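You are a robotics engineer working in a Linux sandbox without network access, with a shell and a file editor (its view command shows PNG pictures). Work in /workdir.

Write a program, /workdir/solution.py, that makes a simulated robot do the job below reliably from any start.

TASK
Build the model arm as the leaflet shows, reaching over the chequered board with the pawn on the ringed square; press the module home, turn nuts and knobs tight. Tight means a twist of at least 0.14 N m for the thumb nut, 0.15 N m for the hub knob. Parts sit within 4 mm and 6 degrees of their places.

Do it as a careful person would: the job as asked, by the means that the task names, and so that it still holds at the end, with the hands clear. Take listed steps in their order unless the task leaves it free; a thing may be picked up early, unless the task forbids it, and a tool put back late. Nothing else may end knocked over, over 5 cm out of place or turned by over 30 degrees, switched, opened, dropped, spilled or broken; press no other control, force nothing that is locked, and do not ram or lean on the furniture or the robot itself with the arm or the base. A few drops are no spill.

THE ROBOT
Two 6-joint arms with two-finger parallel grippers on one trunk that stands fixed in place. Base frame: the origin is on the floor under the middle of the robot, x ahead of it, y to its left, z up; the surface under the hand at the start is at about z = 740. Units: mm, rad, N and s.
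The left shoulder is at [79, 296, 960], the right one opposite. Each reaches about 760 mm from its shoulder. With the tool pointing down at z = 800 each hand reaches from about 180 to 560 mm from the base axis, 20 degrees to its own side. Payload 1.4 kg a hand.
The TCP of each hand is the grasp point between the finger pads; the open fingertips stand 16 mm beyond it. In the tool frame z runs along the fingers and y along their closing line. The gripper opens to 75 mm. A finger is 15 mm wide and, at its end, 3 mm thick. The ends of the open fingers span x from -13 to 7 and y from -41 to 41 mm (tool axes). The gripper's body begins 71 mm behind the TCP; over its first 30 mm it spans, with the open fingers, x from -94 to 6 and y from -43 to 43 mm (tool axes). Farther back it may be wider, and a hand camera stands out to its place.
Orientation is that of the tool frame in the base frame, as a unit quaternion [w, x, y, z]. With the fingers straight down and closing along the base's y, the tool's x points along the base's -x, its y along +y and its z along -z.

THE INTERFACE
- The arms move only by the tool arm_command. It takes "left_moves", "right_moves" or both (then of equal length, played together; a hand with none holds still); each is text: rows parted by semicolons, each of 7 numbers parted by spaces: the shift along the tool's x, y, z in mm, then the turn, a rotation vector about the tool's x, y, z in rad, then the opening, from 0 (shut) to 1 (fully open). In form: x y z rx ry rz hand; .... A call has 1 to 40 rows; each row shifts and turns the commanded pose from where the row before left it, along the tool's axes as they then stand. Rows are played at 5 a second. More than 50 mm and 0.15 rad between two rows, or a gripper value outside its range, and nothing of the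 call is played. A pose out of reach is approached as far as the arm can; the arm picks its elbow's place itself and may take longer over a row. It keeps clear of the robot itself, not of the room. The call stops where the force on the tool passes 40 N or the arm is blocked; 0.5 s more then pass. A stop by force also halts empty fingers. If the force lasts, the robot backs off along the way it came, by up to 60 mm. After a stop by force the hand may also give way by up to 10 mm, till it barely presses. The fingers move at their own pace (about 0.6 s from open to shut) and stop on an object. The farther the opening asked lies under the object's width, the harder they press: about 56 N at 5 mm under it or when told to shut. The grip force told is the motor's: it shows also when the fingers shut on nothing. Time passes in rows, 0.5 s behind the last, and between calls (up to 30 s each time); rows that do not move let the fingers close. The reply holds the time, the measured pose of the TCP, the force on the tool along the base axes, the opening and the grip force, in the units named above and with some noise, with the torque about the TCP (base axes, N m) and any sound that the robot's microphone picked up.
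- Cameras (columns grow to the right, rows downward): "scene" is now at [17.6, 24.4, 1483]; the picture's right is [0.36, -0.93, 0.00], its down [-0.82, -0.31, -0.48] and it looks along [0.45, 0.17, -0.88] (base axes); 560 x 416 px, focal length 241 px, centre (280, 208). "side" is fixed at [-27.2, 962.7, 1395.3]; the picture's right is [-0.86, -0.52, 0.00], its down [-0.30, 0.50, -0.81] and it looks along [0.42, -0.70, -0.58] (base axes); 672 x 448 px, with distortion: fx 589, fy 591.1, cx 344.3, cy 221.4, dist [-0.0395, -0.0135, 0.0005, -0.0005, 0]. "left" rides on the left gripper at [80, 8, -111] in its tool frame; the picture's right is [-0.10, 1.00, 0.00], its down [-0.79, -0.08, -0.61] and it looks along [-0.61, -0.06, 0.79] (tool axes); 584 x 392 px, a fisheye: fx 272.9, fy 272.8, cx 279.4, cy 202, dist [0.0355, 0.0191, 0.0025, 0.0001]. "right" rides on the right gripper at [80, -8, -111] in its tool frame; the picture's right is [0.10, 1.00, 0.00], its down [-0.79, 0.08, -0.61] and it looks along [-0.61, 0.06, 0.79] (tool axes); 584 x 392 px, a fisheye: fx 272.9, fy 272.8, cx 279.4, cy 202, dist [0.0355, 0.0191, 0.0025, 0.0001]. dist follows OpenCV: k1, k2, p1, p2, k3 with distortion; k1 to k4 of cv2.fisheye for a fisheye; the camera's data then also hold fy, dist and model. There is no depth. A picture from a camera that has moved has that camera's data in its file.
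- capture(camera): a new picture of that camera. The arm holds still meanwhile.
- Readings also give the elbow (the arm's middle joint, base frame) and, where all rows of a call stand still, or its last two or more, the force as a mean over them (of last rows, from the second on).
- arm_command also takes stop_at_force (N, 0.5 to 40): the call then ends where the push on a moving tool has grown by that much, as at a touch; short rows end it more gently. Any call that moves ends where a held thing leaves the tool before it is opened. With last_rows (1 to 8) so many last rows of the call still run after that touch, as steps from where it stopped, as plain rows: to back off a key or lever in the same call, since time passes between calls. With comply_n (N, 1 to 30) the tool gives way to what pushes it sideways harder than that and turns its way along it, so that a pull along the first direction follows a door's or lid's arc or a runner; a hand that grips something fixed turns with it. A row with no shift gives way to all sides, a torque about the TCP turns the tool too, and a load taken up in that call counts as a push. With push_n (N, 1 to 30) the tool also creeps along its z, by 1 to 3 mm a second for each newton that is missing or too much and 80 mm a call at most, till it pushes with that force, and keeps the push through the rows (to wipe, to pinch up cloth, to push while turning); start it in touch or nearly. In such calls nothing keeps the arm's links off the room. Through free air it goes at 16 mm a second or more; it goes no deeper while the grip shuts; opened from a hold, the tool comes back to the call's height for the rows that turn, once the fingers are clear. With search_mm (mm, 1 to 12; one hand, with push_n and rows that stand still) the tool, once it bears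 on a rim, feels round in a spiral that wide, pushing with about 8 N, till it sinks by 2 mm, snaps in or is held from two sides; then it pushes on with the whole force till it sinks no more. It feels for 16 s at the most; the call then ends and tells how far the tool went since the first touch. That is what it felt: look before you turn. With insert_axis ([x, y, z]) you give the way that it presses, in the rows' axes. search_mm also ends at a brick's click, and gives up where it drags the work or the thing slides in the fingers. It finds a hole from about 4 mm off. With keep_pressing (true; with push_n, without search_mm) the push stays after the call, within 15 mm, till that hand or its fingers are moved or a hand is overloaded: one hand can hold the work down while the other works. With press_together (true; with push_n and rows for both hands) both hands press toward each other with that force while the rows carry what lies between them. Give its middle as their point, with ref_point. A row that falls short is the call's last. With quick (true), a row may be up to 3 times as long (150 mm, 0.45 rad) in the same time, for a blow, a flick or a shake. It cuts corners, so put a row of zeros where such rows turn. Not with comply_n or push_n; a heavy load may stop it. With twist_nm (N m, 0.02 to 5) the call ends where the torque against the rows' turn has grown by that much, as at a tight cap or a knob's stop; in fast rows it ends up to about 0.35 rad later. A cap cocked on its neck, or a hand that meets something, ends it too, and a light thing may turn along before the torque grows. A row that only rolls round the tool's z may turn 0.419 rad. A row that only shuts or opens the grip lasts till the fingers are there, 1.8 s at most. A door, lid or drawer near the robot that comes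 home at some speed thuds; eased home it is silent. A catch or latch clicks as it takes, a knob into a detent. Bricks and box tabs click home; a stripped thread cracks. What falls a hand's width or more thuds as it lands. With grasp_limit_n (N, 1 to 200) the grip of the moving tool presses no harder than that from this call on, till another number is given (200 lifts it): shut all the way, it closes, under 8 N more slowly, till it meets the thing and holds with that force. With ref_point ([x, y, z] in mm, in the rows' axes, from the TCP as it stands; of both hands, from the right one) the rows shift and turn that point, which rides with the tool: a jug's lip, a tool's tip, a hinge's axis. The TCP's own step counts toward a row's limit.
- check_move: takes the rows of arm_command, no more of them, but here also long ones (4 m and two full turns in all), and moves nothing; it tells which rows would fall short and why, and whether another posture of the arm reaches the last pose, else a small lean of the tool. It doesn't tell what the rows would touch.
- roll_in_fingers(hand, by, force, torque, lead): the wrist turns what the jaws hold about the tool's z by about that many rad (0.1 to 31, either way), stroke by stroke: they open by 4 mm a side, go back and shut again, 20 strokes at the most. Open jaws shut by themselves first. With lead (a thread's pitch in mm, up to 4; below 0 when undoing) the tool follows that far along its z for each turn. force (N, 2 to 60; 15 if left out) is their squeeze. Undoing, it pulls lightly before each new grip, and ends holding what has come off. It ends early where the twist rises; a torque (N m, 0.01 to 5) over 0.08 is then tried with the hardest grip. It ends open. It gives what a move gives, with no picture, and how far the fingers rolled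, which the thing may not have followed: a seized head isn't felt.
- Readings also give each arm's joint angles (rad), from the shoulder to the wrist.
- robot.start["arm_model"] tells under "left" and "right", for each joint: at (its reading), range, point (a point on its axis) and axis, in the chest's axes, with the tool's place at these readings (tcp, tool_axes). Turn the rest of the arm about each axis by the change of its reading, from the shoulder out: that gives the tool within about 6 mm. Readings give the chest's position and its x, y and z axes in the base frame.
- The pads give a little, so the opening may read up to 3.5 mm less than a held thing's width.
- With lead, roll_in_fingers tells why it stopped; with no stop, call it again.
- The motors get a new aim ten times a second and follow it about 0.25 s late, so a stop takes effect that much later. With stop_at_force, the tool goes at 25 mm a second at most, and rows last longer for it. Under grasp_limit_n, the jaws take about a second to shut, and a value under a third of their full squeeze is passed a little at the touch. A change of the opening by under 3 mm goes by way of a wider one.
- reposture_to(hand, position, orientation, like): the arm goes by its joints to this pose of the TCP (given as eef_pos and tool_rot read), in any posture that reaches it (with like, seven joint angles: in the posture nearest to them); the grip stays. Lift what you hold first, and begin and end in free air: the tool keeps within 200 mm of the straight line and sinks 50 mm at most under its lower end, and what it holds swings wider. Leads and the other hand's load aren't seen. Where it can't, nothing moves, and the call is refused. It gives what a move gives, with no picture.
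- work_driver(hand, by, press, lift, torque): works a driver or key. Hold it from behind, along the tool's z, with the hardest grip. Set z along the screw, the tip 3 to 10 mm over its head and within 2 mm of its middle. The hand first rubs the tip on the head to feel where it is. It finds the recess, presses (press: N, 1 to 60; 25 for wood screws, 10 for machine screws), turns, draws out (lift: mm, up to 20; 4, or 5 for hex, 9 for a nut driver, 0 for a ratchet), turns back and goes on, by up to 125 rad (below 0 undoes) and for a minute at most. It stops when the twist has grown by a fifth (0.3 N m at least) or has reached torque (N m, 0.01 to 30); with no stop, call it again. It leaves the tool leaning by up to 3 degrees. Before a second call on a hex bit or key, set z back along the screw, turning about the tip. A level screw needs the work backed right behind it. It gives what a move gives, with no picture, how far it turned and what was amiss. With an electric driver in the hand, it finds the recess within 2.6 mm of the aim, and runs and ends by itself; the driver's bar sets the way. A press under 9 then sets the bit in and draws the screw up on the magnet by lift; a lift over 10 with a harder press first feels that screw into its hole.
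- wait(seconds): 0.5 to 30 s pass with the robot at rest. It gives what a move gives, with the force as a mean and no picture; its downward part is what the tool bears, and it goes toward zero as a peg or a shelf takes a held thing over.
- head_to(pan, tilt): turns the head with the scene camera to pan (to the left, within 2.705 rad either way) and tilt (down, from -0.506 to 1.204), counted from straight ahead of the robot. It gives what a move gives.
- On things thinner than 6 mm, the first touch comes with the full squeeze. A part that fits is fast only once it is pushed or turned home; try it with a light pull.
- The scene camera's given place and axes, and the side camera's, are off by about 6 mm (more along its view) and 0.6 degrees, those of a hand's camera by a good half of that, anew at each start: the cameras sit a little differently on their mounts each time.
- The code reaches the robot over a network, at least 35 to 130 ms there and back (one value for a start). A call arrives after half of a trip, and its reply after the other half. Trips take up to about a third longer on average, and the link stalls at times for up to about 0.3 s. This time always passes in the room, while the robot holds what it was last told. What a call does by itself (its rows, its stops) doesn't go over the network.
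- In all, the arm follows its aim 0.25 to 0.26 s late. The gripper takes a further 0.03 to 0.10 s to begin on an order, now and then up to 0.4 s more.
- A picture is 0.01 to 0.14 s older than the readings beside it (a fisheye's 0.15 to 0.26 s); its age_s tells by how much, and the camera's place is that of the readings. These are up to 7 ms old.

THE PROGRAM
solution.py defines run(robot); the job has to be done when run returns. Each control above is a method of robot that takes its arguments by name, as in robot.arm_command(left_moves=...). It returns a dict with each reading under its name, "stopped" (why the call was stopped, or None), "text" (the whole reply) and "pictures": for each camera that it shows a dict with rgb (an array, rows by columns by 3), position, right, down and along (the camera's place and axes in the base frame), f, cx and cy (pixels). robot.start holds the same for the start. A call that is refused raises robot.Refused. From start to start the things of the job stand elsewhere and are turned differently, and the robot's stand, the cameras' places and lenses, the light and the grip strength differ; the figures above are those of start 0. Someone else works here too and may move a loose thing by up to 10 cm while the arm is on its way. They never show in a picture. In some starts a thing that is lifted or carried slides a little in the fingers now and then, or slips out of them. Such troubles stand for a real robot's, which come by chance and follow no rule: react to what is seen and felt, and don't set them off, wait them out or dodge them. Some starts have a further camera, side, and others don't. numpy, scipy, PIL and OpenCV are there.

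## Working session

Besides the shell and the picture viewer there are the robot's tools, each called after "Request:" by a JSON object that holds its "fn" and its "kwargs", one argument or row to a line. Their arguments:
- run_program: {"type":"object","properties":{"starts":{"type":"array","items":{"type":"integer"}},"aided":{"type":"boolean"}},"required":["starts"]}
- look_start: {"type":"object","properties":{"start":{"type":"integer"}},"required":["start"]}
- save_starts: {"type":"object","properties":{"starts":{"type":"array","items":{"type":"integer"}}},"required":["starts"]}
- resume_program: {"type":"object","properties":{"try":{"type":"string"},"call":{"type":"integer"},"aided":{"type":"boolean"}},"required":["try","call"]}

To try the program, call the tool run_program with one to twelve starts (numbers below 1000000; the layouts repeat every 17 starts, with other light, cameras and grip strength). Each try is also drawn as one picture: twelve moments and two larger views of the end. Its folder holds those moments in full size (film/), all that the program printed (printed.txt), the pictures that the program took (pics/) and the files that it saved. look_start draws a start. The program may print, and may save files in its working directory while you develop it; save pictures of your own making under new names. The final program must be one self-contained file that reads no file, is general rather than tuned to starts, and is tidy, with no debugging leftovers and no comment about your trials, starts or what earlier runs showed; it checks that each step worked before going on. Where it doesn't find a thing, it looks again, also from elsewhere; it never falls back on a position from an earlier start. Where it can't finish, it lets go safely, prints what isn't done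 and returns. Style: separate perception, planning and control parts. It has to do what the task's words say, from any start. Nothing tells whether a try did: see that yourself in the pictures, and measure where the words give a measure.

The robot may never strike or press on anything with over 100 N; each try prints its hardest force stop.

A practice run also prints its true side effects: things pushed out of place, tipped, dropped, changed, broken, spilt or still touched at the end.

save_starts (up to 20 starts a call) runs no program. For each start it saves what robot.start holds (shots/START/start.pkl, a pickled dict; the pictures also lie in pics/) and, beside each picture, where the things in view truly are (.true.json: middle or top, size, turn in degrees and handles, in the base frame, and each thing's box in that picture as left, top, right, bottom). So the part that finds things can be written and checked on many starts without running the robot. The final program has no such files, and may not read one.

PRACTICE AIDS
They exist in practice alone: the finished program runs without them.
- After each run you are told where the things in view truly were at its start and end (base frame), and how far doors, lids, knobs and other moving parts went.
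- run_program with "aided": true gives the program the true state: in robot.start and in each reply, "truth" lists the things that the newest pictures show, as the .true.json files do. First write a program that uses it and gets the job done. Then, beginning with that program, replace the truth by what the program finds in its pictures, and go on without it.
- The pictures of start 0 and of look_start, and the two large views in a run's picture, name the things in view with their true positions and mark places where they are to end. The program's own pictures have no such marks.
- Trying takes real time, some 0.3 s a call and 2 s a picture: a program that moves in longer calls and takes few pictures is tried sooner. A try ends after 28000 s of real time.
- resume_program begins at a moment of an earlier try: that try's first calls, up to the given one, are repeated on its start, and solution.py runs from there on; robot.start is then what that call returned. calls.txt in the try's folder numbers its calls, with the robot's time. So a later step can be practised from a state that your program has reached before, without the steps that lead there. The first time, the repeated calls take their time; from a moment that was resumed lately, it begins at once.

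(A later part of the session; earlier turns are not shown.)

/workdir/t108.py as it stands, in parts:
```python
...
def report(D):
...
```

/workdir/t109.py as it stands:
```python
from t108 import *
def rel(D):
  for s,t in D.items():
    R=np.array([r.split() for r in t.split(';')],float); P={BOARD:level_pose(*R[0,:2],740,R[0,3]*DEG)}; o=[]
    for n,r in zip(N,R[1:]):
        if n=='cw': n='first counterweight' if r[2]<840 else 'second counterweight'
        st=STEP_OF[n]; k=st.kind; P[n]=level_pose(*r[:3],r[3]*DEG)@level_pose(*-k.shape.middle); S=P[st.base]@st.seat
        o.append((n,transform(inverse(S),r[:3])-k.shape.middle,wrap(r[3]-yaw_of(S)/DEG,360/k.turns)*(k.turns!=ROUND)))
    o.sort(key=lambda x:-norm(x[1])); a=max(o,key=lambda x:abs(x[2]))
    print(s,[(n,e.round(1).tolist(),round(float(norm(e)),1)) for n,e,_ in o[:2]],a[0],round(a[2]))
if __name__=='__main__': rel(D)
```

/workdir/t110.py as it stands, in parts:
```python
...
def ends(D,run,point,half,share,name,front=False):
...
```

Request:
{"fn": "run_program", "kwargs": {
  "starts": [224,225,226,227,228,235,239,241,242,243,244,245],
  "aided": false
}}

```text
start 224: the program ran to its end; ended at 1508 s after 828 calls; force stops 0; side effects: none; picture: runs/035_start224/film.png
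truly, at the start (base frame, mm): chequered baseboard middle [425.0, 174.0, 777.0], turned -91.0 degrees; model pawn middle [310.0, -27.0, 752.0], turned -160.0 degrees; driver board middle [291.0, 436.0, 748.0], turned 92.0 degrees; battery pack middle [243.0, 235.0, 749.0], turned -14.0 degrees; shoulder servo middle [497.0, 494.0, 776.0], turned -59.0 degrees; clamp bar middle [401.0, 397.0, 743.0], turned -99.0 degrees; servo horn middle [657.0, 527.0, 748.0], turned 170.0 degrees; upper arm middle [416.0, 555.0, 763.0], turned 0.0 degrees; counterweight middle [261.0, 89.0, 747.0], turned -55.0 degrees; counterweight middle [613.0, -166.0, 747.0], turned -147.0 degrees; elbow servo middle [585.0, -276.0, 776.0], turned 120.0 degrees; servo horn middle [559.0, 42.0, 748.0], turned -104.0 degrees; forearm middle [349.0, -140.0, 749.0], turned 68.0 degrees; finger servo middle [276.0, -170.0, 758.0], turned 34.0 degrees; model gripper middle [580.0, -63.0, 799.0], turned -113.0 degrees; push rod middle [572.0, 174.0, 743.0], turned -82.0 degrees
truly, at the end (base frame, mm): chequered baseboard middle [424.0, 175.0, 777.0], turned -91.0 degrees; model pawn middle [387.0, 135.0, 772.0], turned 111.0 degrees; driver board middle [373.0, 285.0, 773.0], turned -90.0 degrees; battery pack middle [381.0, 218.0, 769.0], turned 89.0 degrees; shoulder servo middle [473.0, 274.0, 796.0], turned -91.0 degrees; clamp bar middle [474.0, 265.0, 799.0], turned -91.0 degrees; servo horn middle [473.0, 264.0, 811.0], turned 178.0 degrees; upper arm middle [472.0, 230.0, 836.0], turned -92.0 degrees; counterweight middle [475.0, 323.0, 833.0], turned 170.0 degrees; counterweight middle [475.0, 323.0, 848.0], turned 118.0 degrees; elbow servo middle [469.0, 144.0, 857.0], turned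 -92.0 degrees; servo horn middle [468.0, 135.0, 872.0], turned -91.0 degrees; forearm middle [449.0, 136.0, 882.0], turned 178.0 degrees; finger servo middle [512.0, 133.0, 902.0], turned 179.0 degrees; model gripper middle [383.0, 138.0, 865.0], turned 0.0 degrees; push rod middle [447.0, 135.0, 912.0], turned 178.0 degrees
Setback with the second counterweight: stopped in row 7 (left hand): the held thing left the tool; the commanded pose is now the measured one.
The model arm is built.

start 225: the program ran to its end; ended at 1546 s after 819 calls; force stops 0; side effects: none; picture: runs/035_start225/film.png
truly, at the start (base frame, mm): chequered baseboard middle [477.0, 163.0, 777.0], turned -91.0 degrees; model pawn middle [460.0, -191.0, 752.0], turned 63.0 degrees; driver board middle [312.0, 399.0, 748.0], turned -161.0 degrees; battery pack middle [277.0, 22.0, 749.0], turned 114.0 degrees; shoulder servo middle [251.0, 302.0, 776.0], turned -53.0 degrees; clamp bar middle [557.0, 571.0, 743.0], turned 8.0 degrees; servo horn middle [388.0, 380.0, 748.0], turned 141.0 degrees; upper arm middle [338.0, 573.0, 763.0], turned -2.0 degrees; counterweight middle [266.0, -113.0, 747.0], turned 38.0 degrees; counterweight middle [494.0, -118.0, 747.0], turned 173.0 degrees; elbow servo middle [333.0, -71.0, 776.0], turned -68.0 degrees; servo horn middle [433.0, -72.0, 748.0], turned 174.0 degrees; forearm middle [335.0, -230.0, 749.0], turned 3.0 degrees; finger servo middle [386.0, -107.0, 758.0], turned -63.0 degrees; model gripper middle [514.0, -53.0, 799.0], turned -93.0 degrees; push rod middle [479.0, 456.0, 743.0], turned -173.0 degrees
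truly, at the end (base frame, mm): chequered baseboard middle [478.0, 164.0, 777.0], turned -92.0 degrees; model pawn middle [439.0, 124.0, 772.0], turned 105.0 degrees; driver board middle [428.0, 276.0, 773.0], turned -92.0 degrees; battery pack middle [434.0, 207.0, 769.0], turned -92.0 degrees; shoulder servo middle [528.0, 263.0, 796.0], turned -92.0 degrees; clamp bar middle [528.0, 253.0, 799.0], turned 87.0 degrees; servo horn middle [528.0, 253.0, 811.0], turned 88.0 degrees; upper arm middle [527.0, 219.0, 836.0], turned -93.0 degrees; counterweight middle [531.0, 311.0, 833.0], turned -74.0 degrees; counterweight middle [531.0, 311.0, 848.0], turned 141.0 degrees; elbow servo middle [522.0, 133.0, 857.0], turned -93.0 degrees; servo horn middle [521.0, 123.0, 872.0], turned -93.0 degrees; forearm middle [502.0, 124.0, 882.0], turned 179.0 degrees; finger servo middle [565.0, 123.0, 902.0], turned -1.0 degrees; model gripper middle [436.0, 125.0, 865.0], turned 179.0 degrees; push rod middle [499.0, 124.0, 912.0], turned 179.0 degrees
The model arm is built.

start 226: the program ran to its end; ended at 2628 s after 1269 calls; force stops 0; side effects: none; picture: runs/035_start226/film.png
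truly, at the start (base frame, mm): chequered baseboard middle [551.0, 35.0, 777.0], turned -91.0 degrees; model pawn middle [383.0, 258.0, 752.0], turned -83.0 degrees; driver board middle [377.0, 424.0, 748.0], turned 7.0 degrees; battery pack middle [446.0, 316.0, 749.0], turned 28.0 degrees; shoulder servo middle [391.0, 157.0, 776.0], turned -34.0 degrees; clamp bar middle [447.0, 519.0, 743.0], turned 114.0 degrees; servo horn middle [373.0, 22.0, 748.0], turned -154.0 degrees; upper arm middle [580.0, 416.0, 763.0], turned -173.0 degrees; counterweight middle [395.0, -37.0, 747.0], turned -68.0 degrees; counterweight middle [396.0, -264.0, 747.0], turned -18.0 degrees; elbow servo middle [491.0, -254.0, 776.0], turned -139.0 degrees; servo horn middle [472.0, -163.0, 748.0], turned 148.0 degrees; forearm middle [447.0, -356.0, 749.0], turned -14.0 degrees; finger servo middle [484.0, -461.0, 758.0], turned -73.0 degrees; model gripper middle [583.0, -175.0, 799.0], turned -79.0 degrees; push rod middle [717.0, -6.0, 743.0], turned 99.0 degrees
truly, at the end (base frame, mm): chequered baseboard middle [552.0, 36.0, 777.0], turned -91.0 degrees; model pawn middle [512.0, -4.0, 772.0], turned 12.0 degrees; driver board middle [502.0, 147.0, 773.0], turned -91.0 degrees; battery pack middle [508.0, 78.0, 769.0], turned 89.0 degrees; shoulder servo middle [601.0, 134.0, 796.0], turned -92.0 degrees; clamp bar middle [602.0, 124.0, 799.0], turned 87.0 degrees; servo horn middle [601.0, 124.0, 811.0], turned 178.0 degrees; upper arm middle [600.0, 90.0, 836.0], turned -91.0 degrees; counterweight middle [602.0, 182.0, 833.0], turned -85.0 degrees; counterweight middle [602.0, 182.0, 848.0], turned -33.0 degrees; elbow servo middle [599.0, 4.0, 856.0], turned -91.0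 degrees; servo horn middle [599.0, -6.0, 872.0], turned 87.0 degrees; forearm middle [580.0, -5.0, 882.0], turned 179.0 degrees; finger servo middle [644.0, -6.0, 900.0], turned -1.0 degrees; model gripper middle [514.0, -4.0, 867.0], turned -1.0 degrees; push rod middle [580.0, -5.0, 912.0], turned -1.0 degrees
Setback with the push rod: the fingers have missed the part.
Setback with the push rod: the part has moved.
The model arm is built.

start 227: the program ran to its end; ended at 1441 s after 790 calls; force stops 0; side effects: none; picture: runs/035_start227/film.png
truly, at the start (base frame, mm): chequered baseboard middle [437.0, 130.0, 777.0], turned -90.0 degrees; model pawn middle [439.0, -193.0, 752.0], turned 159.0 degrees; driver board middle [273.0, 341.0, 748.0], turned 93.0 degrees; battery pack middle [261.0, 173.0, 749.0], turned -76.0 degrees; shoulder servo middle [591.0, 233.0, 776.0], turned 54.0 degrees; clamp bar middle [346.0, 624.0, 743.0], turned 155.0 degrees; servo horn middle [457.0, 592.0, 748.0], turned -85.0 degrees; upper arm middle [442.0, 490.0, 763.0], turned -1.0 degrees; counterweight middle [351.0, -253.0, 747.0], turned 162.0 degrees; counterweight middle [250.0, 8.0, 747.0], turned 37.0 degrees; elbow servo middle [339.0, -155.0, 776.0], turned 164.0 degrees; servo horn middle [364.0, -68.0, 748.0], turned 29.0 degrees; forearm middle [555.0, -313.0, 749.0], turned 1.0 degrees; finger servo middle [278.0, -100.0, 758.0], turned 1.0 degrees; model gripper middle [454.0, -87.0, 799.0], turned -108.0 degrees; push rod middle [579.0, 44.0, 743.0], turned -92.0 degrees
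truly, at the end (base frame, mm): chequered baseboard middle [437.0, 131.0, 777.0], turned -90.0 degrees; model pawn middle [398.0, 90.0, 772.0], turned 95.0 degrees; driver board middle [385.0, 241.0, 773.0], turned -90.0 degrees; battery pack middle [393.0, 173.0, 769.0], turned -90.0 degrees; shoulder servo middle [484.0, 231.0, 796.0], turned -90.0 degrees; clamp bar middle [484.0, 222.0, 799.0], turned 90.0 degrees; servo horn middle [485.0, 221.0, 811.0], turned 179.0 degrees; upper arm middle [485.0, 187.0, 836.0], turned -91.0 degrees; counterweight middle [486.0, 279.0, 848.0], turned 73.0 degrees; counterweight middle [486.0, 279.0, 833.0], turned -102.0 degrees; elbow servo middle [483.0, 101.0, 857.0], turned -91.0 degrees; servo horn middle [482.0, 91.0, 872.0], turned -90.0 degrees; forearm middle [463.0, 92.0, 882.0], turned 179.0 degrees; finger servo middle [527.0, 91.0, 901.0], turned -1.0 degrees; model gripper middle [397.0, 93.0, 865.0], turned 179.0 degrees; push rod middle [461.0, 91.0, 912.0], turned 179.0 degrees
Setback with the pawn: the part is not where it was.
The model arm is built.

start 228: the program ran to its end; ended at 1605 s after 899 calls; force stops 0; side effects: none; picture: runs/035_start228/film.png
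truly, at the start (base frame, mm): chequered baseboard middle [463.0, 55.0, 777.0], turned -87.0 degrees; model pawn middle [464.0, -185.0, 752.0], turned 76.0 degrees; driver board middle [262.0, 331.0, 748.0], turned -98.0 degrees; battery pack middle [288.0, 163.0, 749.0], turned 90.0 degrees; shoulder servo middle [233.0, 227.0, 776.0], turned 32.0 degrees; clamp bar middle [471.0, 332.0, 743.0], turned -54.0 degrees; servo horn middle [360.0, 267.0, 748.0], turned 9.0 degrees; upper arm middle [396.0, 442.0, 763.0], turned -167.0 degrees; counterweight middle [274.0, -133.0, 747.0], turned -171.0 degrees; counterweight middle [246.0, -233.0, 747.0], turned 122.0 degrees; elbow servo middle [402.0, -176.0, 776.0], turned -42.0 degrees; servo horn middle [312.0, -311.0, 748.0], turned -10.0 degrees; forearm middle [432.0, -354.0, 749.0], turned -3.0 degrees; finger servo middle [559.0, -248.0, 758.0], turned 158.0 degrees; model gripper middle [548.0, -184.0, 799.0], turned -87.0 degrees; push rod middle [616.0, -95.0, 743.0], turned -89.0 degrees
truly, at the end (base frame, mm): chequered baseboard middle [463.0, 56.0, 777.0], turned -87.0 degrees; model pawn middle [430.0, 13.0, 772.0], turned -9.0 degrees; driver board middle [405.0, 163.0, 773.0], turned -87.0 degrees; battery pack middle [416.0, 96.0, 769.0], turned -87.0 degrees; shoulder servo middle [504.0, 158.0, 796.0], turned -87.0 degrees; clamp bar middle [505.0, 149.0, 799.0], turned -88.0 degrees; servo horn middle [505.0, 148.0, 811.0], turned 3.0 degrees; upper arm middle [506.0, 114.0, 836.0], turned -88.0 degrees; counterweight middle [502.0, 206.0, 833.0], turned -155.0 degrees; counterweight middle [502.0, 206.0, 848.0], turned -13.0 degrees; elbow servo middle [510.0, 29.0, 857.0], turned -87.0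 degrees; servo horn middle [510.0, 19.0, 872.0], turned 92.0 degrees; forearm middle [491.0, 17.0, 882.0], turned -175.0 degrees; finger servo middle [555.0, 23.0, 900.0], turned -175.0 degrees; model gripper middle [426.0, 12.0, 867.0], turned -175.0 degrees; push rod middle [491.0, 17.0, 912.0], turned -175.0 degrees
Setback with the push rod: the part is not where it was.
Setback with the pawn: the part does not sit right.
The model arm is built.

start 235: the program ran to its end; ended at 1893 s after 994 calls; force stops 0; side effects: none; picture: runs/035_start235/film.png
truly, at the start (base frame, mm): chequered baseboard middle [537.0, 180.0, 777.0], turned -90.0 degrees; model pawn middle [474.0, -87.0, 752.0], turned -179.0 degrees; driver board middle [357.0, 360.0, 748.0], turned -84.0 degrees; battery pack middle [389.0, 253.0, 749.0], turned 15.0 degrees; shoulder servo middle [623.0, 591.0, 776.0], turned -98.0 degrees; clamp bar middle [723.0, 458.0, 743.0], turned -178.0 degrees; servo horn middle [506.0, 401.0, 748.0], turned -13.0 degrees; upper arm middle [483.0, 575.0, 763.0], turned 1.0 degrees; counterweight middle [410.0, -48.0, 747.0], turned -65.0 degrees; counterweight middle [392.0, 129.0, 747.0], turned 22.0 degrees; elbow servo middle [398.0, 19.0, 776.0], turned -150.0 degrees; servo horn middle [358.0, -239.0, 748.0], turned 18.0 degrees; forearm middle [432.0, -213.0, 749.0], turned 83.0 degrees; finger servo middle [324.0, 58.0, 758.0], turned 63.0 degrees; model gripper middle [642.0, -71.0, 799.0], turned -57.0 degrees; push rod middle [667.0, 111.0, 743.0], turned -94.0 degrees
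truly, at the end (base frame, mm): chequered baseboard middle [537.0, 181.0, 777.0], turned -90.0 degrees; model pawn middle [499.0, 141.0, 772.0], turned -180.0 degrees; driver board middle [483.0, 291.0, 773.0], turned -90.0 degrees; battery pack middle [492.0, 223.0, 769.0], turned -90.0 degrees; shoulder servo middle [583.0, 281.0, 796.0], turned -90.0 degrees; clamp bar middle [584.0, 271.0, 799.0], turned 89.0 degrees; servo horn middle [583.0, 271.0, 811.0], turned -1.0 degrees; upper arm middle [584.0, 237.0, 836.0], turned -88.0 degrees; counterweight middle [582.0, 329.0, 848.0], turned -168.0 degrees; counterweight middle [581.0, 329.0, 833.0], turned 142.0 degrees; elbow servo middle [588.0, 152.0, 856.0], turned -88.0 degrees; servo horn middle [588.0, 142.0, 872.0], turned 89.0 degrees; forearm middle [570.0, 141.0, 882.0], turned -178.0 degrees; finger servo middle [634.0, 142.0, 900.0], turned -178.0 degrees; model gripper middle [504.0, 139.0, 867.0], turned 2.0 degrees; push rod middle [569.0, 140.0, 912.0], turned 2.0 degrees
Setback with the clamp bar: the part has moved.
The model arm is built.

start 239: the program ran to its end; ended at 1514 s after 877 calls; force stops 0; side effects: none; picture: runs/035_start239/film.png
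truly, at the start (base frame, mm): chequered baseboard middle [462.0, 173.0, 777.0], turned -1.0 degrees; model pawn middle [448.0, -69.0, 752.0], turned -38.0 degrees; driver board middle [259.0, 347.0, 748.0], turned -138.0 degrees; battery pack middle [247.0, 120.0, 749.0], turned -30.0 degrees; shoulder servo middle [556.0, 351.0, 776.0], turned 100.0 degrees; clamp bar middle [409.0, 396.0, 743.0], turned 28.0 degrees; servo horn middle [342.0, 365.0, 748.0], turned 80.0 degrees; upper arm middle [313.0, 566.0, 763.0], turned 158.0 degrees; counterweight middle [588.0, -334.0, 747.0], turned 36.0 degrees; counterweight middle [297.0, -9.0, 747.0], turned 131.0 degrees; elbow servo middle [298.0, -75.0, 776.0], turned 106.0 degrees; servo horn middle [297.0, -213.0, 748.0], turned 49.0 degrees; forearm middle [324.0, -293.0, 749.0], turned -172.0 degrees; finger servo middle [301.0, 38.0, 758.0], turned -167.0 degrees; model gripper middle [436.0, -171.0, 799.0], turned -91.0 degrees; push rod middle [601.0, -59.0, 743.0], turned -111.0 degrees
truly, at the end (base frame, mm): chequered baseboard middle [462.0, 174.0, 777.0], turned -1.0 degrees; model pawn middle [503.0, 135.0, 772.0], turned 112.0 degrees; driver board middle [351.0, 124.0, 773.0], turned -2.0 degrees; battery pack middle [419.0, 130.0, 769.0], turned -1.0 degrees; shoulder servo middle [363.0, 223.0, 796.0], turned -2.0 degrees; clamp bar middle [373.0, 223.0, 799.0], turned -3.0 degrees; servo horn middle [373.0, 223.0, 811.0], turned 178.0 degrees; upper arm middle [407.0, 222.0, 836.0], turned -2.0 degrees; counterweight middle [315.0, 226.0, 848.0], turned 30.0 degrees; counterweight middle [315.0, 226.0, 833.0], turned 130.0 degrees; elbow servo middle [493.0, 219.0, 856.0], turned -2.0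 degrees; servo horn middle [503.0, 218.0, 872.0], turned -91.0 degrees; forearm middle [502.0, 200.0, 882.0], turned -92.0 degrees; finger servo middle [505.0, 263.0, 900.0], turned -92.0 degrees; model gripper middle [500.0, 134.0, 867.0], turned -92.0 degrees; push rod middle [503.0, 198.0, 912.0], turned -92.0 degrees
Setback with the second thumb nut: the part is not where it was.
The model arm is built.

start 241: the program ran to its end; ended at 1839 s after 989 calls; force stops 0; side effects: none; picture: runs/035_start241/film.png
truly, at the start (base frame, mm): chequered baseboard middle [425.0, 174.0, 777.0], turned -91.0 degrees; model pawn middle [310.0, -27.0, 752.0], turned -160.0 degrees; driver board middle [291.0, 436.0, 748.0], turned 92.0 degrees; battery pack middle [243.0, 235.0, 749.0], turned -14.0 degrees; shoulder servo middle [497.0, 494.0, 776.0], turned -59.0 degrees; clamp bar middle [401.0, 397.0, 743.0], turned -99.0 degrees; servo horn middle [657.0, 527.0, 748.0], turned 170.0 degrees; upper arm middle [416.0, 555.0, 763.0], turned 0.0 degrees; counterweight middle [261.0, 89.0, 747.0], turned -55.0 degrees; counterweight middle [613.0, -166.0, 747.0], turned -147.0 degrees; elbow servo middle [585.0, -276.0, 776.0], turned 120.0 degrees; servo horn middle [559.0, 42.0, 748.0], turned -104.0 degrees; forearm middle [349.0, -140.0, 749.0], turned 68.0 degrees; finger servo middle [276.0, -170.0, 758.0], turned 34.0 degrees; model gripper middle [580.0, -63.0, 799.0], turned -113.0 degrees; push rod middle [572.0, 174.0, 743.0], turned -82.0 degrees
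truly, at the end (base frame, mm): chequered baseboard middle [426.0, 175.0, 777.0], turned -91.0 degrees; model pawn middle [388.0, 135.0, 772.0], turned 110.0 degrees; driver board middle [375.0, 286.0, 773.0], turned -91.0 degrees; battery pack middle [382.0, 218.0, 769.0], turned 89.0 degrees; shoulder servo middle [475.0, 274.0, 796.0], turned -92.0 degrees; clamp bar middle [475.0, 264.0, 799.0], turned -93.0 degrees; servo horn middle [475.0, 264.0, 811.0], turned 177.0 degrees; upper arm middle [474.0, 230.0, 836.0], turned -92.0 degrees; counterweight middle [478.0, 322.0, 833.0], turned -147.0 degrees; counterweight middle [478.0, 322.0, 848.0], turned -89.0 degrees; elbow servo middle [470.0, 144.0, 856.0], turned -92.0 degrees; servo horn middle [470.0, 134.0, 872.0], turned -92.0 degrees; forearm middle [451.0, 135.0, 882.0], turned 178.0 degrees; finger servo middle [515.0, 133.0, 900.0], turned 178.0 degrees; model gripper middle [385.0, 137.0, 868.0], turned -2.0 degrees; push rod middle [451.0, 134.0, 912.0], turned 178.0 degrees
Setback with the driver board: the part is not where it was.
Setback with the forearm: stopped in row 18 (left hand): the held thing left the tool; the commanded pose is now the measured one.
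Setback with the forearm: the part does not go in.
The model arm is built.

start 242: the program ran to its end; ended at 1506 s after 819 calls; force stops 0; side effects: none; picture: runs/035_start242/film.png
truly, at the start (base frame, mm): chequered baseboard middle [477.0, 163.0, 777.0], turned -91.0 degrees; model pawn middle [460.0, -191.0, 752.0], turned 63.0 degrees; driver board middle [312.0, 399.0, 748.0], turned -161.0 degrees; battery pack middle [277.0, 22.0, 749.0], turned 114.0 degrees; shoulder servo middle [251.0, 302.0, 776.0], turned -53.0 degrees; clamp bar middle [557.0, 571.0, 743.0], turned 8.0 degrees; servo horn middle [388.0, 380.0, 748.0], turned 141.0 degrees; upper arm middle [338.0, 573.0, 763.0], turned -2.0 degrees; counterweight middle [266.0, -113.0, 747.0], turned 38.0 degrees; counterweight middle [494.0, -118.0, 747.0], turned 173.0 degrees; elbow servo middle [333.0, -71.0, 776.0], turned -68.0 degrees; servo horn middle [433.0, -72.0, 748.0], turned 174.0 degrees; forearm middle [335.0, -230.0, 749.0], turned 3.0 degrees; finger servo middle [386.0, -107.0, 758.0], turned -63.0 degrees; model gripper middle [514.0, -53.0, 799.0], turned -93.0 degrees; push rod middle [479.0, 456.0, 743.0], turned -173.0 degrees
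truly, at the end (base frame, mm): chequered baseboard middle [478.0, 164.0, 777.0], turned -92.0 degrees; model pawn middle [440.0, 127.0, 772.0], turned 109.0 degrees; driver board middle [428.0, 276.0, 773.0], turned -92.0 degrees; battery pack middle [434.0, 208.0, 769.0], turned -92.0 degrees; shoulder servo middle [528.0, 263.0, 796.0], turned -92.0 degrees; clamp bar middle [528.0, 253.0, 799.0], turned 87.0 degrees; servo horn middle [527.0, 253.0, 811.0], turned 88.0 degrees; upper arm middle [526.0, 219.0, 836.0], turned -92.0 degrees; counterweight middle [531.0, 311.0, 833.0], turned -69.0 degrees; counterweight middle [531.0, 311.0, 848.0], turned 168.0 degrees; elbow servo middle [522.0, 134.0, 857.0], turned -92.0 degrees; servo horn middle [521.0, 124.0, 872.0], turned -93.0 degrees; forearm middle [502.0, 124.0, 882.0], turned 180.0 degrees; finger servo middle [565.0, 123.0, 902.0], turned 0.0 degrees; model gripper middle [436.0, 124.0, 865.0], turned 180.0 degrees; push rod middle [501.0, 124.0, 912.0], turned 180.0 degrees
The model arm is built.

start 243: the program ran to its end; ended at 2686 s after 1295 calls; force stops 0; side effects: none; picture: runs/035_start243/film.png
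truly, at the start (base frame, mm): chequered baseboard middle [551.0, 35.0, 777.0], turned -91.0 degrees; model pawn middle [383.0, 258.0, 752.0], turned -83.0 degrees; driver board middle [377.0, 424.0, 748.0], turned 7.0 degrees; battery pack middle [446.0, 316.0, 749.0], turned 28.0 degrees; shoulder servo middle [391.0, 157.0, 776.0], turned -34.0 degrees; clamp bar middle [447.0, 519.0, 743.0], turned 114.0 degrees; servo horn middle [373.0, 22.0, 748.0], turned -154.0 degrees; upper arm middle [580.0, 416.0, 763.0], turned -173.0 degrees; counterweight middle [395.0, -37.0, 747.0], turned -68.0 degrees; counterweight middle [396.0, -264.0, 747.0], turned -18.0 degrees; elbow servo middle [491.0, -254.0, 776.0], turned -139.0 degrees; servo horn middle [472.0, -163.0, 748.0], turned 148.0 degrees; forearm middle [447.0, -356.0, 749.0], turned -14.0 degrees; finger servo middle [484.0, -461.0, 758.0], turned -73.0 degrees; model gripper middle [583.0, -175.0, 799.0], turned -79.0 degrees; push rod middle [717.0, -6.0, 743.0], turned 99.0 degrees
truly, at the end (base frame, mm): chequered baseboard middle [551.0, 37.0, 777.0], turned -91.0 degrees; model pawn middle [514.0, -4.0, 772.0], turned -97.0 degrees; driver board middle [501.0, 147.0, 773.0], turned -91.0 degrees; battery pack middle [507.0, 79.0, 769.0], turned 88.0 degrees; shoulder servo middle [600.0, 136.0, 796.0], turned -92.0 degrees; clamp bar middle [601.0, 125.0, 799.0], turned 87.0 degrees; servo horn middle [600.0, 126.0, 811.0], turned 177.0 degrees; upper arm middle [600.0, 91.0, 836.0], turned -90.0 degrees; counterweight middle [600.0, 183.0, 833.0], turned -83.0 degrees; counterweight middle [600.0, 183.0, 848.0], turned -78.0 degrees; elbow servo middle [599.0, 6.0, 857.0], turned -90.0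 degrees; servo horn middle [599.0, -4.0, 872.0], turned 87.0 degrees; forearm middle [580.0, -4.0, 882.0], turned 180.0 degrees; finger servo middle [643.0, -4.0, 900.0], turned 0.0 degrees; model gripper middle [514.0, -4.0, 867.0], turned 0.0 degrees; push rod middle [578.0, -4.0, 912.0], turned -1.0 degrees
Setback with the first counterweight: the part is not where it was.
Setback with the forearm: the fingers have landed on something.
The model arm is built.

start 244: the program ran to its end; ended at 1487 s after 845 calls; force stops 0; side effects: none; picture: runs/035_start244/film.png
truly, at the start (base frame, mm): chequered baseboard middle [437.0, 130.0, 777.0], turned -90.0 degrees; model pawn middle [439.0, -193.0, 752.0], turned 159.0 degrees; driver board middle [273.0, 341.0, 748.0], turned 93.0 degrees; battery pack middle [261.0, 173.0, 749.0], turned -76.0 degrees; shoulder servo middle [591.0, 233.0, 776.0], turned 54.0 degrees; clamp bar middle [346.0, 624.0, 743.0], turned 155.0 degrees; servo horn middle [457.0, 592.0, 748.0], turned -85.0 degrees; upper arm middle [442.0, 490.0, 763.0], turned -1.0 degrees; counterweight middle [351.0, -253.0, 747.0], turned 162.0 degrees; counterweight middle [250.0, 8.0, 747.0], turned 37.0 degrees; elbow servo middle [339.0, -155.0, 776.0], turned 164.0 degrees; servo horn middle [364.0, -68.0, 748.0], turned 29.0 degrees; forearm middle [555.0, -313.0, 749.0], turned 1.0 degrees; finger servo middle [278.0, -100.0, 758.0], turned 1.0 degrees; model gripper middle [454.0, -87.0, 799.0], turned -108.0 degrees; push rod middle [579.0, 44.0, 743.0], turned -92.0 degrees
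truly, at the end (base frame, mm): chequered baseboard middle [438.0, 131.0, 777.0], turned -90.0 degrees; model pawn middle [401.0, 91.0, 772.0], turned 70.0 degrees; driver board middle [385.0, 241.0, 773.0], turned -91.0 degrees; battery pack middle [393.0, 173.0, 769.0], turned -90.0 degrees; shoulder servo middle [485.0, 231.0, 796.0], turned -91.0 degrees; clamp bar middle [485.0, 221.0, 799.0], turned 88.0 degrees; servo horn middle [485.0, 221.0, 811.0], turned 179.0 degrees; upper arm middle [485.0, 187.0, 836.0], turned -91.0 degrees; counterweight middle [487.0, 279.0, 848.0], turned 74.0 degrees; counterweight middle [487.0, 279.0, 833.0], turned 51.0 degrees; elbow servo middle [482.0, 101.0, 857.0], turned -91.0 degrees; servo horn middle [481.0, 91.0, 872.0], turned -91.0 degrees; forearm middle [462.0, 92.0, 882.0], turned 179.0 degrees; finger servo middle [525.0, 91.0, 902.0], turned -1.0 degrees; model gripper middle [396.0, 92.0, 865.0], turned 179.0 degrees; push rod middle [459.0, 91.0, 911.0], turned 180.0 degrees
Setback with the pawn: the part does not sit right.
Setback with the battery: the part is not where it was.
Setback with the first counterweight: the fingers have landed on something.
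The model arm is built.

start 245: the program ran to its end; ended at 1549 s after 898 calls; force stops 0; side effects: none; picture: runs/035_start245/film.png
truly, at the start (base frame, mm): chequered baseboard middle [463.0, 55.0, 777.0], turned -87.0 degrees; model pawn middle [464.0, -185.0, 752.0], turned 76.0 degrees; driver board middle [262.0, 331.0, 748.0], turned -98.0 degrees; battery pack middle [288.0, 163.0, 749.0], turned 90.0 degrees; shoulder servo middle [233.0, 227.0, 776.0], turned 32.0 degrees; clamp bar middle [471.0, 332.0, 743.0], turned -54.0 degrees; servo horn middle [360.0, 267.0, 748.0], turned 9.0 degrees; upper arm middle [396.0, 442.0, 763.0], turned -167.0 degrees; counterweight middle [274.0, -133.0, 747.0], turned -171.0 degrees; counterweight middle [246.0, -233.0, 747.0], turned 122.0 degrees; elbow servo middle [402.0, -176.0, 776.0], turned -42.0 degrees; servo horn middle [312.0, -311.0, 748.0], turned -10.0 degrees; forearm middle [432.0, -354.0, 749.0], turned -3.0 degrees; finger servo middle [559.0, -248.0, 758.0], turned 158.0 degrees; model gripper middle [548.0, -184.0, 799.0], turned -87.0 degrees; push rod middle [616.0, -95.0, 743.0], turned -89.0 degrees
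truly, at the end (base frame, mm): chequered baseboard middle [463.0, 56.0, 777.0], turned -87.0 degrees; model pawn middle [428.0, 13.0, 772.0], turned 28.0 degrees; driver board middle [404.0, 163.0, 773.0], turned -87.0 degrees; battery pack middle [416.0, 96.0, 769.0], turned 93.0 degrees; shoulder servo middle [504.0, 159.0, 796.0], turned -87.0 degrees; clamp bar middle [505.0, 149.0, 799.0], turned -87.0 degrees; servo horn middle [504.0, 149.0, 811.0], turned 2.0 degrees; upper arm middle [505.0, 115.0, 836.0], turned -87.0 degrees; counterweight middle [501.0, 207.0, 833.0], turned -151.0 degrees; counterweight middle [501.0, 207.0, 848.0], turned 36.0 degrees; elbow servo middle [508.0, 29.0, 857.0], turned -87.0 degrees; servo horn middle [508.0, 19.0, 872.0], turned 92.0 degrees; forearm middle [489.0, 18.0, 882.0], turned -176.0 degrees; finger servo middle [552.0, 23.0, 902.0], turned -176.0 degrees; model gripper middle [423.0, 13.0, 865.0], turned -176.0 degrees; push rod middle [486.0, 17.0, 912.0], turned -176.0 degrees
Setback with the pawn: the part is not where it was.
The model arm is built.
```

```bash
cd /workdir; cat > t112.py <<'EOF'
from t108 import report
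from t109 import rel
from t110 import ends
D={
224:"424 175 777 -91;387 135 772 111;373 285 773 -90;381 218 769 89;473 274 796 -91;474 265 799 -91;473 264 811 178;472 230 836 -92;475 323 833 0;475 323 848 0;469 144 857 -92;468 135 872 -91;449 136 882 178;512 133 902 179;383 138 865 0;447 135 912 178",
225:"478 164 777 -92;439 124 772 0;428 276 773 -92;434 207 769 -92;528 263 796 -92;528 253 799 87;528 253 811 88;527 219 836 -93;531 311 833 0;531 311 848 0;522 133 857 -93;521 123 872 -93;502 124 882 179;565 123 902 -1;436 125 865 179;499 124 912 179",
226:"552 36 777 -91;512 -4 772 0;502 147 773 -91;508 78 769 89;601 134 796 -92;602 124 799 87;601 124 811 178;600 90 836 -91;602 182 833 0;602 182 848 0;599 4 856 -91;599 -6 872 87;580 -5 882 179;644 -6 900 -1;514 -4 867 -1;580 -5 912 -1",
227:"437 131 777 -90;398 90 772 0;385 241 773 -90;393 173 769 -90;484 231 796 -90;484 222 799 90;485 221 811 179;485 187 836 -91;486 279 848 0;486 279 833 0;483 101 857 -91;482 91 872 -90;463 92 882 179;527 91 901 -1;397 93 865 179;461 91 912 179",
228:"463 56 777 -87;430 13 772 0;405 163 773 -87;416 96 769 -87;504 158 796 -87;505 149 799 -88;505 148 811 3;506 114 836 -88;502 206 833 0;502 206 848 0;510 29 857 -87;510 19 872 92;491 17 882 -175;555 23 900 -175;426 12 867 -175;491 17 912 -175",
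235:"537 181 777 -90;499 141 772 0;483 291 773 -90;492 223 769 -90;583 281 796 -90;584 271 799 89;583 271 811 -1;584 237 836 -88;582 329 848 0;581 329 833 0;588 152 856 -88;588 142 872 89;570 141 882 -178;634 142 900 -178;504 139 867 2;569 140 912 2",
239:"462 174 777 -1;503 135 772 0;351 124 773 -2;419 130 769 -1;363 223 796 -2;373 223 799 -3;373 223 811 178;407 222 836 -2;315 226 848 0;315 226 833 0;493 219 856 -2;503 218 872 -91;502 200 882 -92;505 263 900 -92;500 134 867 -92;503 198 912 -92",
241:"426 175 777 -91;388 135 772 0;375 286 773 -91;382 218 769 89;475 274 796 -92;475 264 799 -93;475 264 811 177;474 230 836 -92;478 322 833 0;478 322 848 0;470 144 856 -92;470 134 872 -92;451 135 882 178;515 133 900 178;385 137 868 -2;451 134 912 178",
242:"478 164 777 -92;440 127 772 0;428 276 773 -92;434 208 769 -92;528 263 796 -92;528 253 799 87;527 253 811 88;526 219 836 -92;531 311 833 0;531 311 848 0;522 134 857 -92;521 124 872 -93;502 124 882 180;565 123 902 0;436 124 865 180;501 124 912 180",
243:"551 37 777 -91;514 -4 772 0;501 147 773 -91;507 79 769 88;600 136 796 -92;601 125 799 87;600 126 811 177;600 91 836 -90;600 183 833 0;600 183 848 0;599 6 857 -90;599 -4 872 87;580 -4 882 180;643 -4 900 0;514 -4 867 0;578 -4 912 -1",
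244:"438 131 777 -90;401 91 772 0;385 241 773 -91;393 173 769 -90;485 231 796 -91;485 221 799 88;485 221 811 179;485 187 836 -91;487 279 848 0;487 279 833 0;482 101 857 -91;481 91 872 -91;462 92 882 179;525 91 902 -1;396 92 865 179;459 91 911 180",
245:"463 56 777 -87;428 13 772 0;404 163 773 -87;416 96 769 93;504 159 796 -87;505 149 799 -87;504 149 811 2;505 115 836 -87;501 207 833 0;501 207 848 0;508 29 857 -87;508 19 872 92;489 18 882 -176;552 23 902 -176;423 13 865 -176;486 17 912 -176"}
print('against own seat'); rel(D); print('against the baseboard'); report(D)
ends(D,'035',(-60,10,70),130,(.85,1),'v/end035a.png'); ends(D,'035',(-95,0,50),95,(.55,.8),'v/end035b.png')
EOF
python t112.py; cmp solution.py runs/035_start245/solution.py && cmp solution.py runs/034_start212/solution.py && echo same file; cat runs/03[45]_start*/printed.txt | grep Setback | sed 's/.*the held thing left the tool.*/slip/; s/^Setback with [^:]*: //' | sort | uniq -c; echo 033; cat runs/033_start*/printed.txt | grep Setback | sed 's/.*the held thing left the tool.*/slip/; s/^Setback with [^:]*: //' | cut -c1-60| sort | uniq -c
```

```text
against own seat
224 [('finger servo', [1.0, 0.8, 3.0], 3.3), ('push rod', [1.1, 1.1, 1.2], 2.0)] model gripper 2
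225 [('finger servo', [1.1, -0.1, 3.0], 3.2), ('push rod', [2.1, 0.1, 1.2], 2.4)] forearm 2
226 [('clamp bar', [1.1, 1.5, 0.3], 1.9), ('pawn', [0.7, -1.3, -0.5], 1.6)] clamp bar -2
227 [('finger servo', [0.1, -0.1, 2.0], 2.0), ('push rod', [1.1, 1.0, 1.2], 2.0)] upper arm -1
228 [('pawn', [1.2, 2.8, -0.5], 3.1), ('elbow servo', [-0.7, 1.0, 1.4], 1.9)] forearm 2
235 [('finger servo', [0.1, 1.2, 1.0], 1.6), ('push rod', [0.1, 1.0, 1.2], 1.6)] elbow horn -3
239 [('push rod', [1.1, 1.1, 1.2], 2.0), ('pawn', [1.7, -0.3, -0.5], 1.8)] clamp bar -2
241 [('push rod', [-0.9, 1.0, 1.2], 1.9), ('model gripper', [0.1, 0.3, 1.1], 1.1)] clamp bar -2
242 [('finger servo', [1.1, 1.0, 3.0], 3.3), ('pawn', [-1.7, 1.3, -0.5], 2.2)] forearm 2
243 [('pawn', [1.6, 1.7, -0.5], 2.4), ('elbow servo', [-0.8, -1.0, 1.4], 1.9)] elbow horn -3
244 [('finger servo', [1.1, -0.1, 3.0], 3.2), ('push rod', [2.1, 1.1, 0.2], 2.3)] clamp bar -2
245 [('finger servo', [0.9, -0.6, 3.0], 3.2), ('push rod', [2.2, 0.8, 1.2], 2.6)] shoulder horn -1
against the baseboard
224 pawn [ 0.6  1.7 -0.5] worst finger servo [ 0.5 -3.3  3.1] 4.5 | turn driver board 1 | gripper over pawn 5.0
225 pawn [ 1.3  0.4 -0.5] worst finger servo [-2.1 -3.6  3.1] 5.2 | turn clamp bar -1 | gripper over pawn 3.2
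226 pawn [ 0.7 -1.3 -0.5] worst push rod [0.5 1.7 1.3] 2.2 | turn clamp bar -2 | gripper over pawn 2.0
227 pawn [ 1.  -1.  -0.5] worst model gripper [-2.  -2.  -1.8] 3.4 | turn shoulder horn -1 | gripper over pawn 3.2
228 pawn [ 1.2  2.8 -0.5] worst pawn [ 1.2  2.8 -0.5] 3.1 | turn forearm 2 | gripper over pawn 4.1
235 pawn [ 0.   0.  -0.5] worst model gripper [2.  5.  0.2] 5.4 | turn upper arm 2 | gripper over pawn 5.4
239 pawn [ 1.7 -0.3 -0.5] worst finger servo [ 1.4 -2.3  1.1] 2.9 | turn clamp bar -2 | gripper over pawn 3.2
241 pawn [ 0.7  0.7 -0.5] worst model gripper [-1.3 -2.3  1.2] 2.9 | turn clamp bar -2 | gripper over pawn 3.6
242 pawn [-1.7  1.3 -0.5] worst finger servo [-2.1 -3.6  3.1] 5.2 | turn forearm 2 | gripper over pawn 5.0
243 pawn [ 1.6  1.7 -0.5] worst pawn [ 1.6  1.7 -0.5] 2.4 | turn clamp bar -2 | gripper over pawn 0.0
244 pawn [ 0.   1.  -0.5] worst push rod [ 0.  -6.   0.3] 6.0 | turn clamp bar -2 | gripper over pawn 5.1
245 pawn [ 1.1  0.8 -0.5] worst push rod [ 0.2 -6.1  1.3] 6.2 | turn shoulder horn -1 | gripper over pawn 5.0
same file
      5 slip
      1 the fingers have caught on something.
      5 the fingers have landed on something.
      3 the fingers have missed the part.
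      1 the part does not go in.
      2 the part does not sit right.
      2 the part has moved.
     11 the part is not where it was.
033
      1 Could not withdraw fully: Setback('there is no room to put t
      1 Stopped by Setback('there is no room to put the part down').
      3 a pose was out of reach.
      1 slip
      1 the fingers have missed the part.
      1 the part does not go in.
      2 the part does not sit right.
      1 the part has moved.
      6 the part is not where it was.
      9 there is no room to put the part down.
```

View /workdir/v/end035a.png

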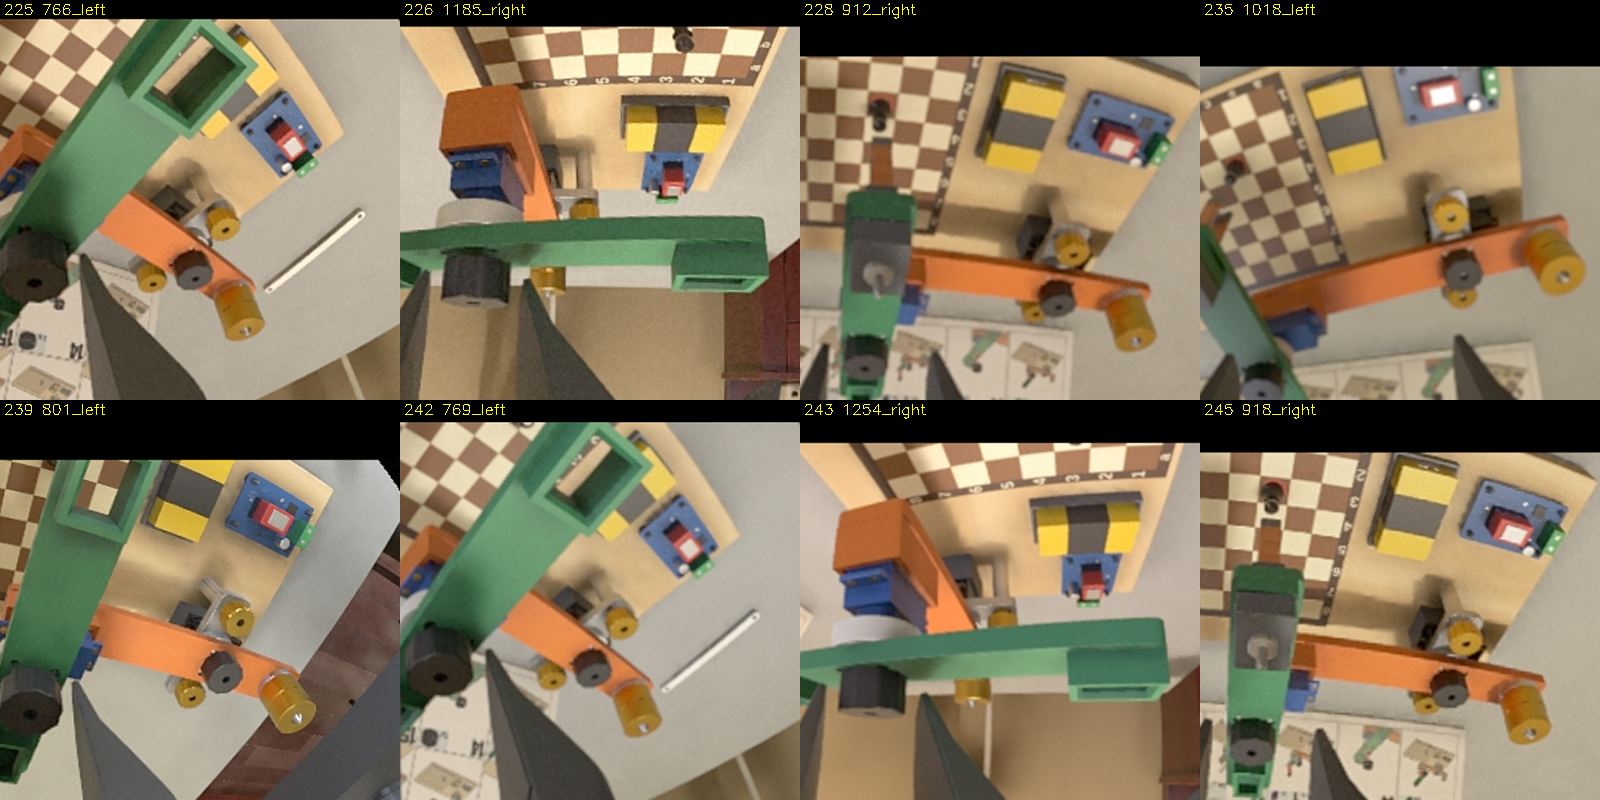

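View /workdir/v/end035b.png

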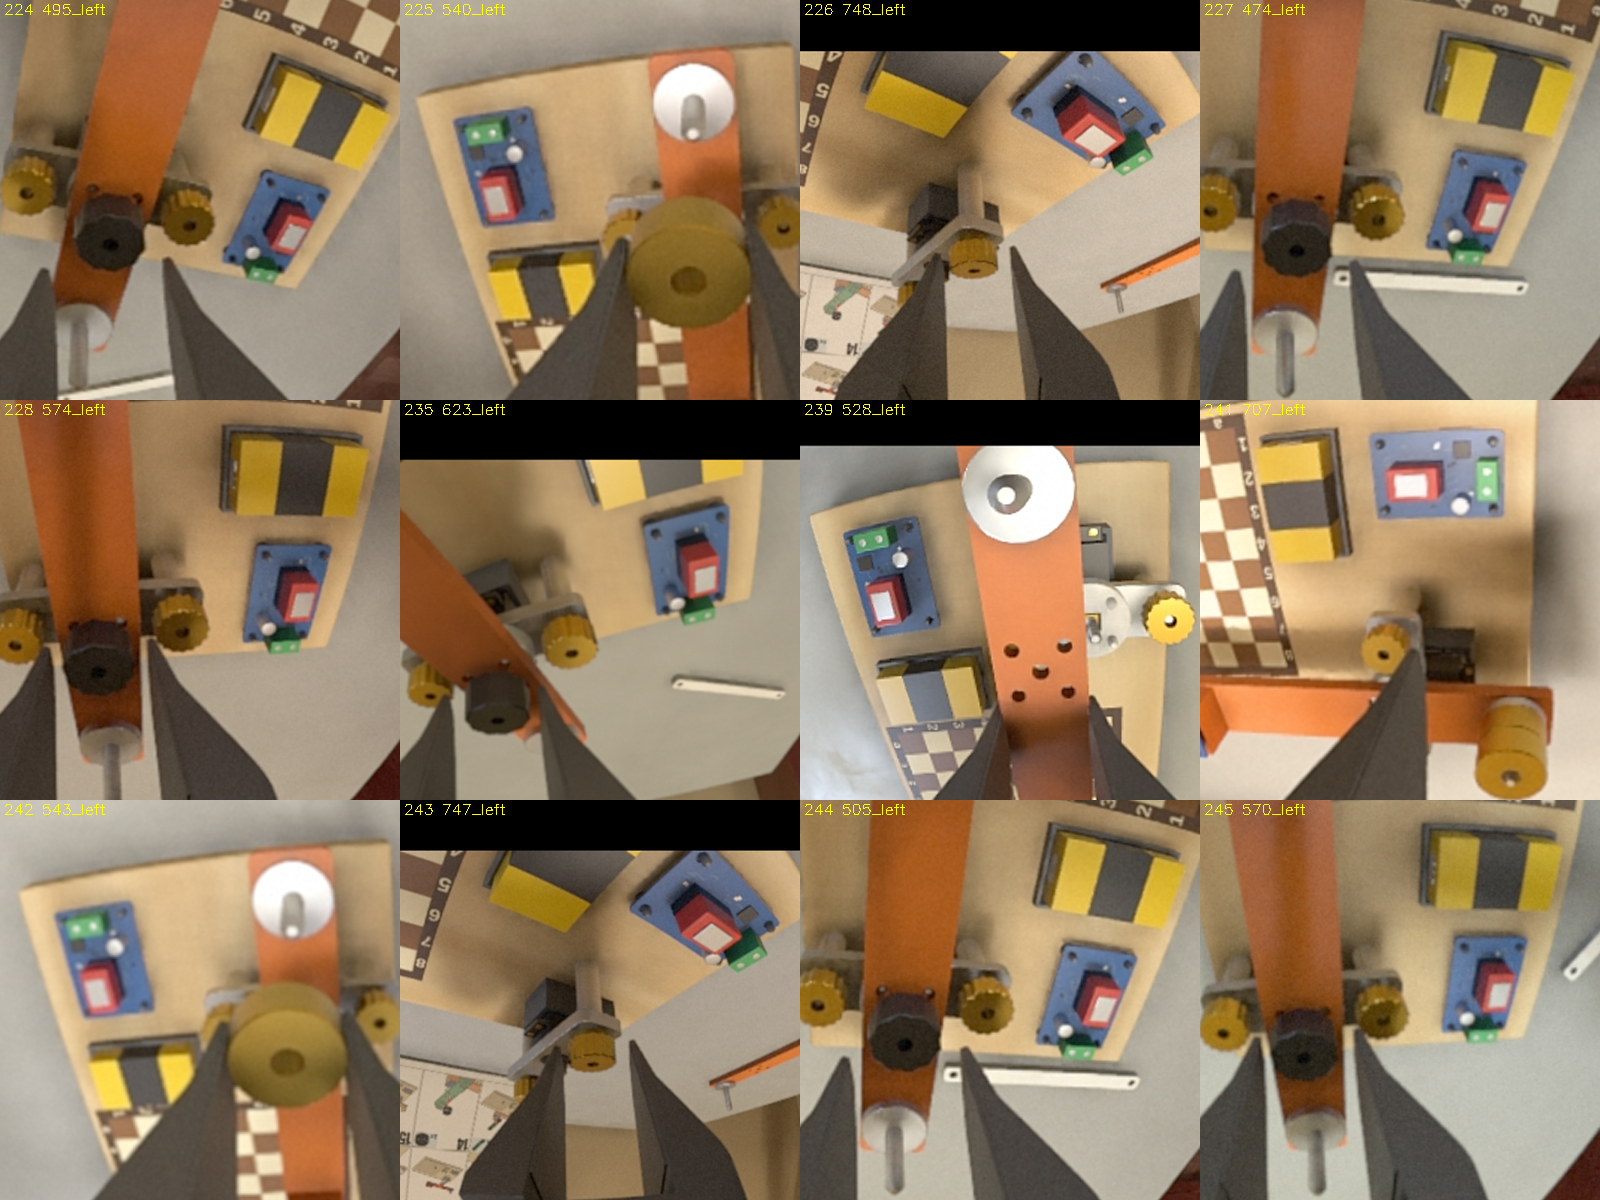

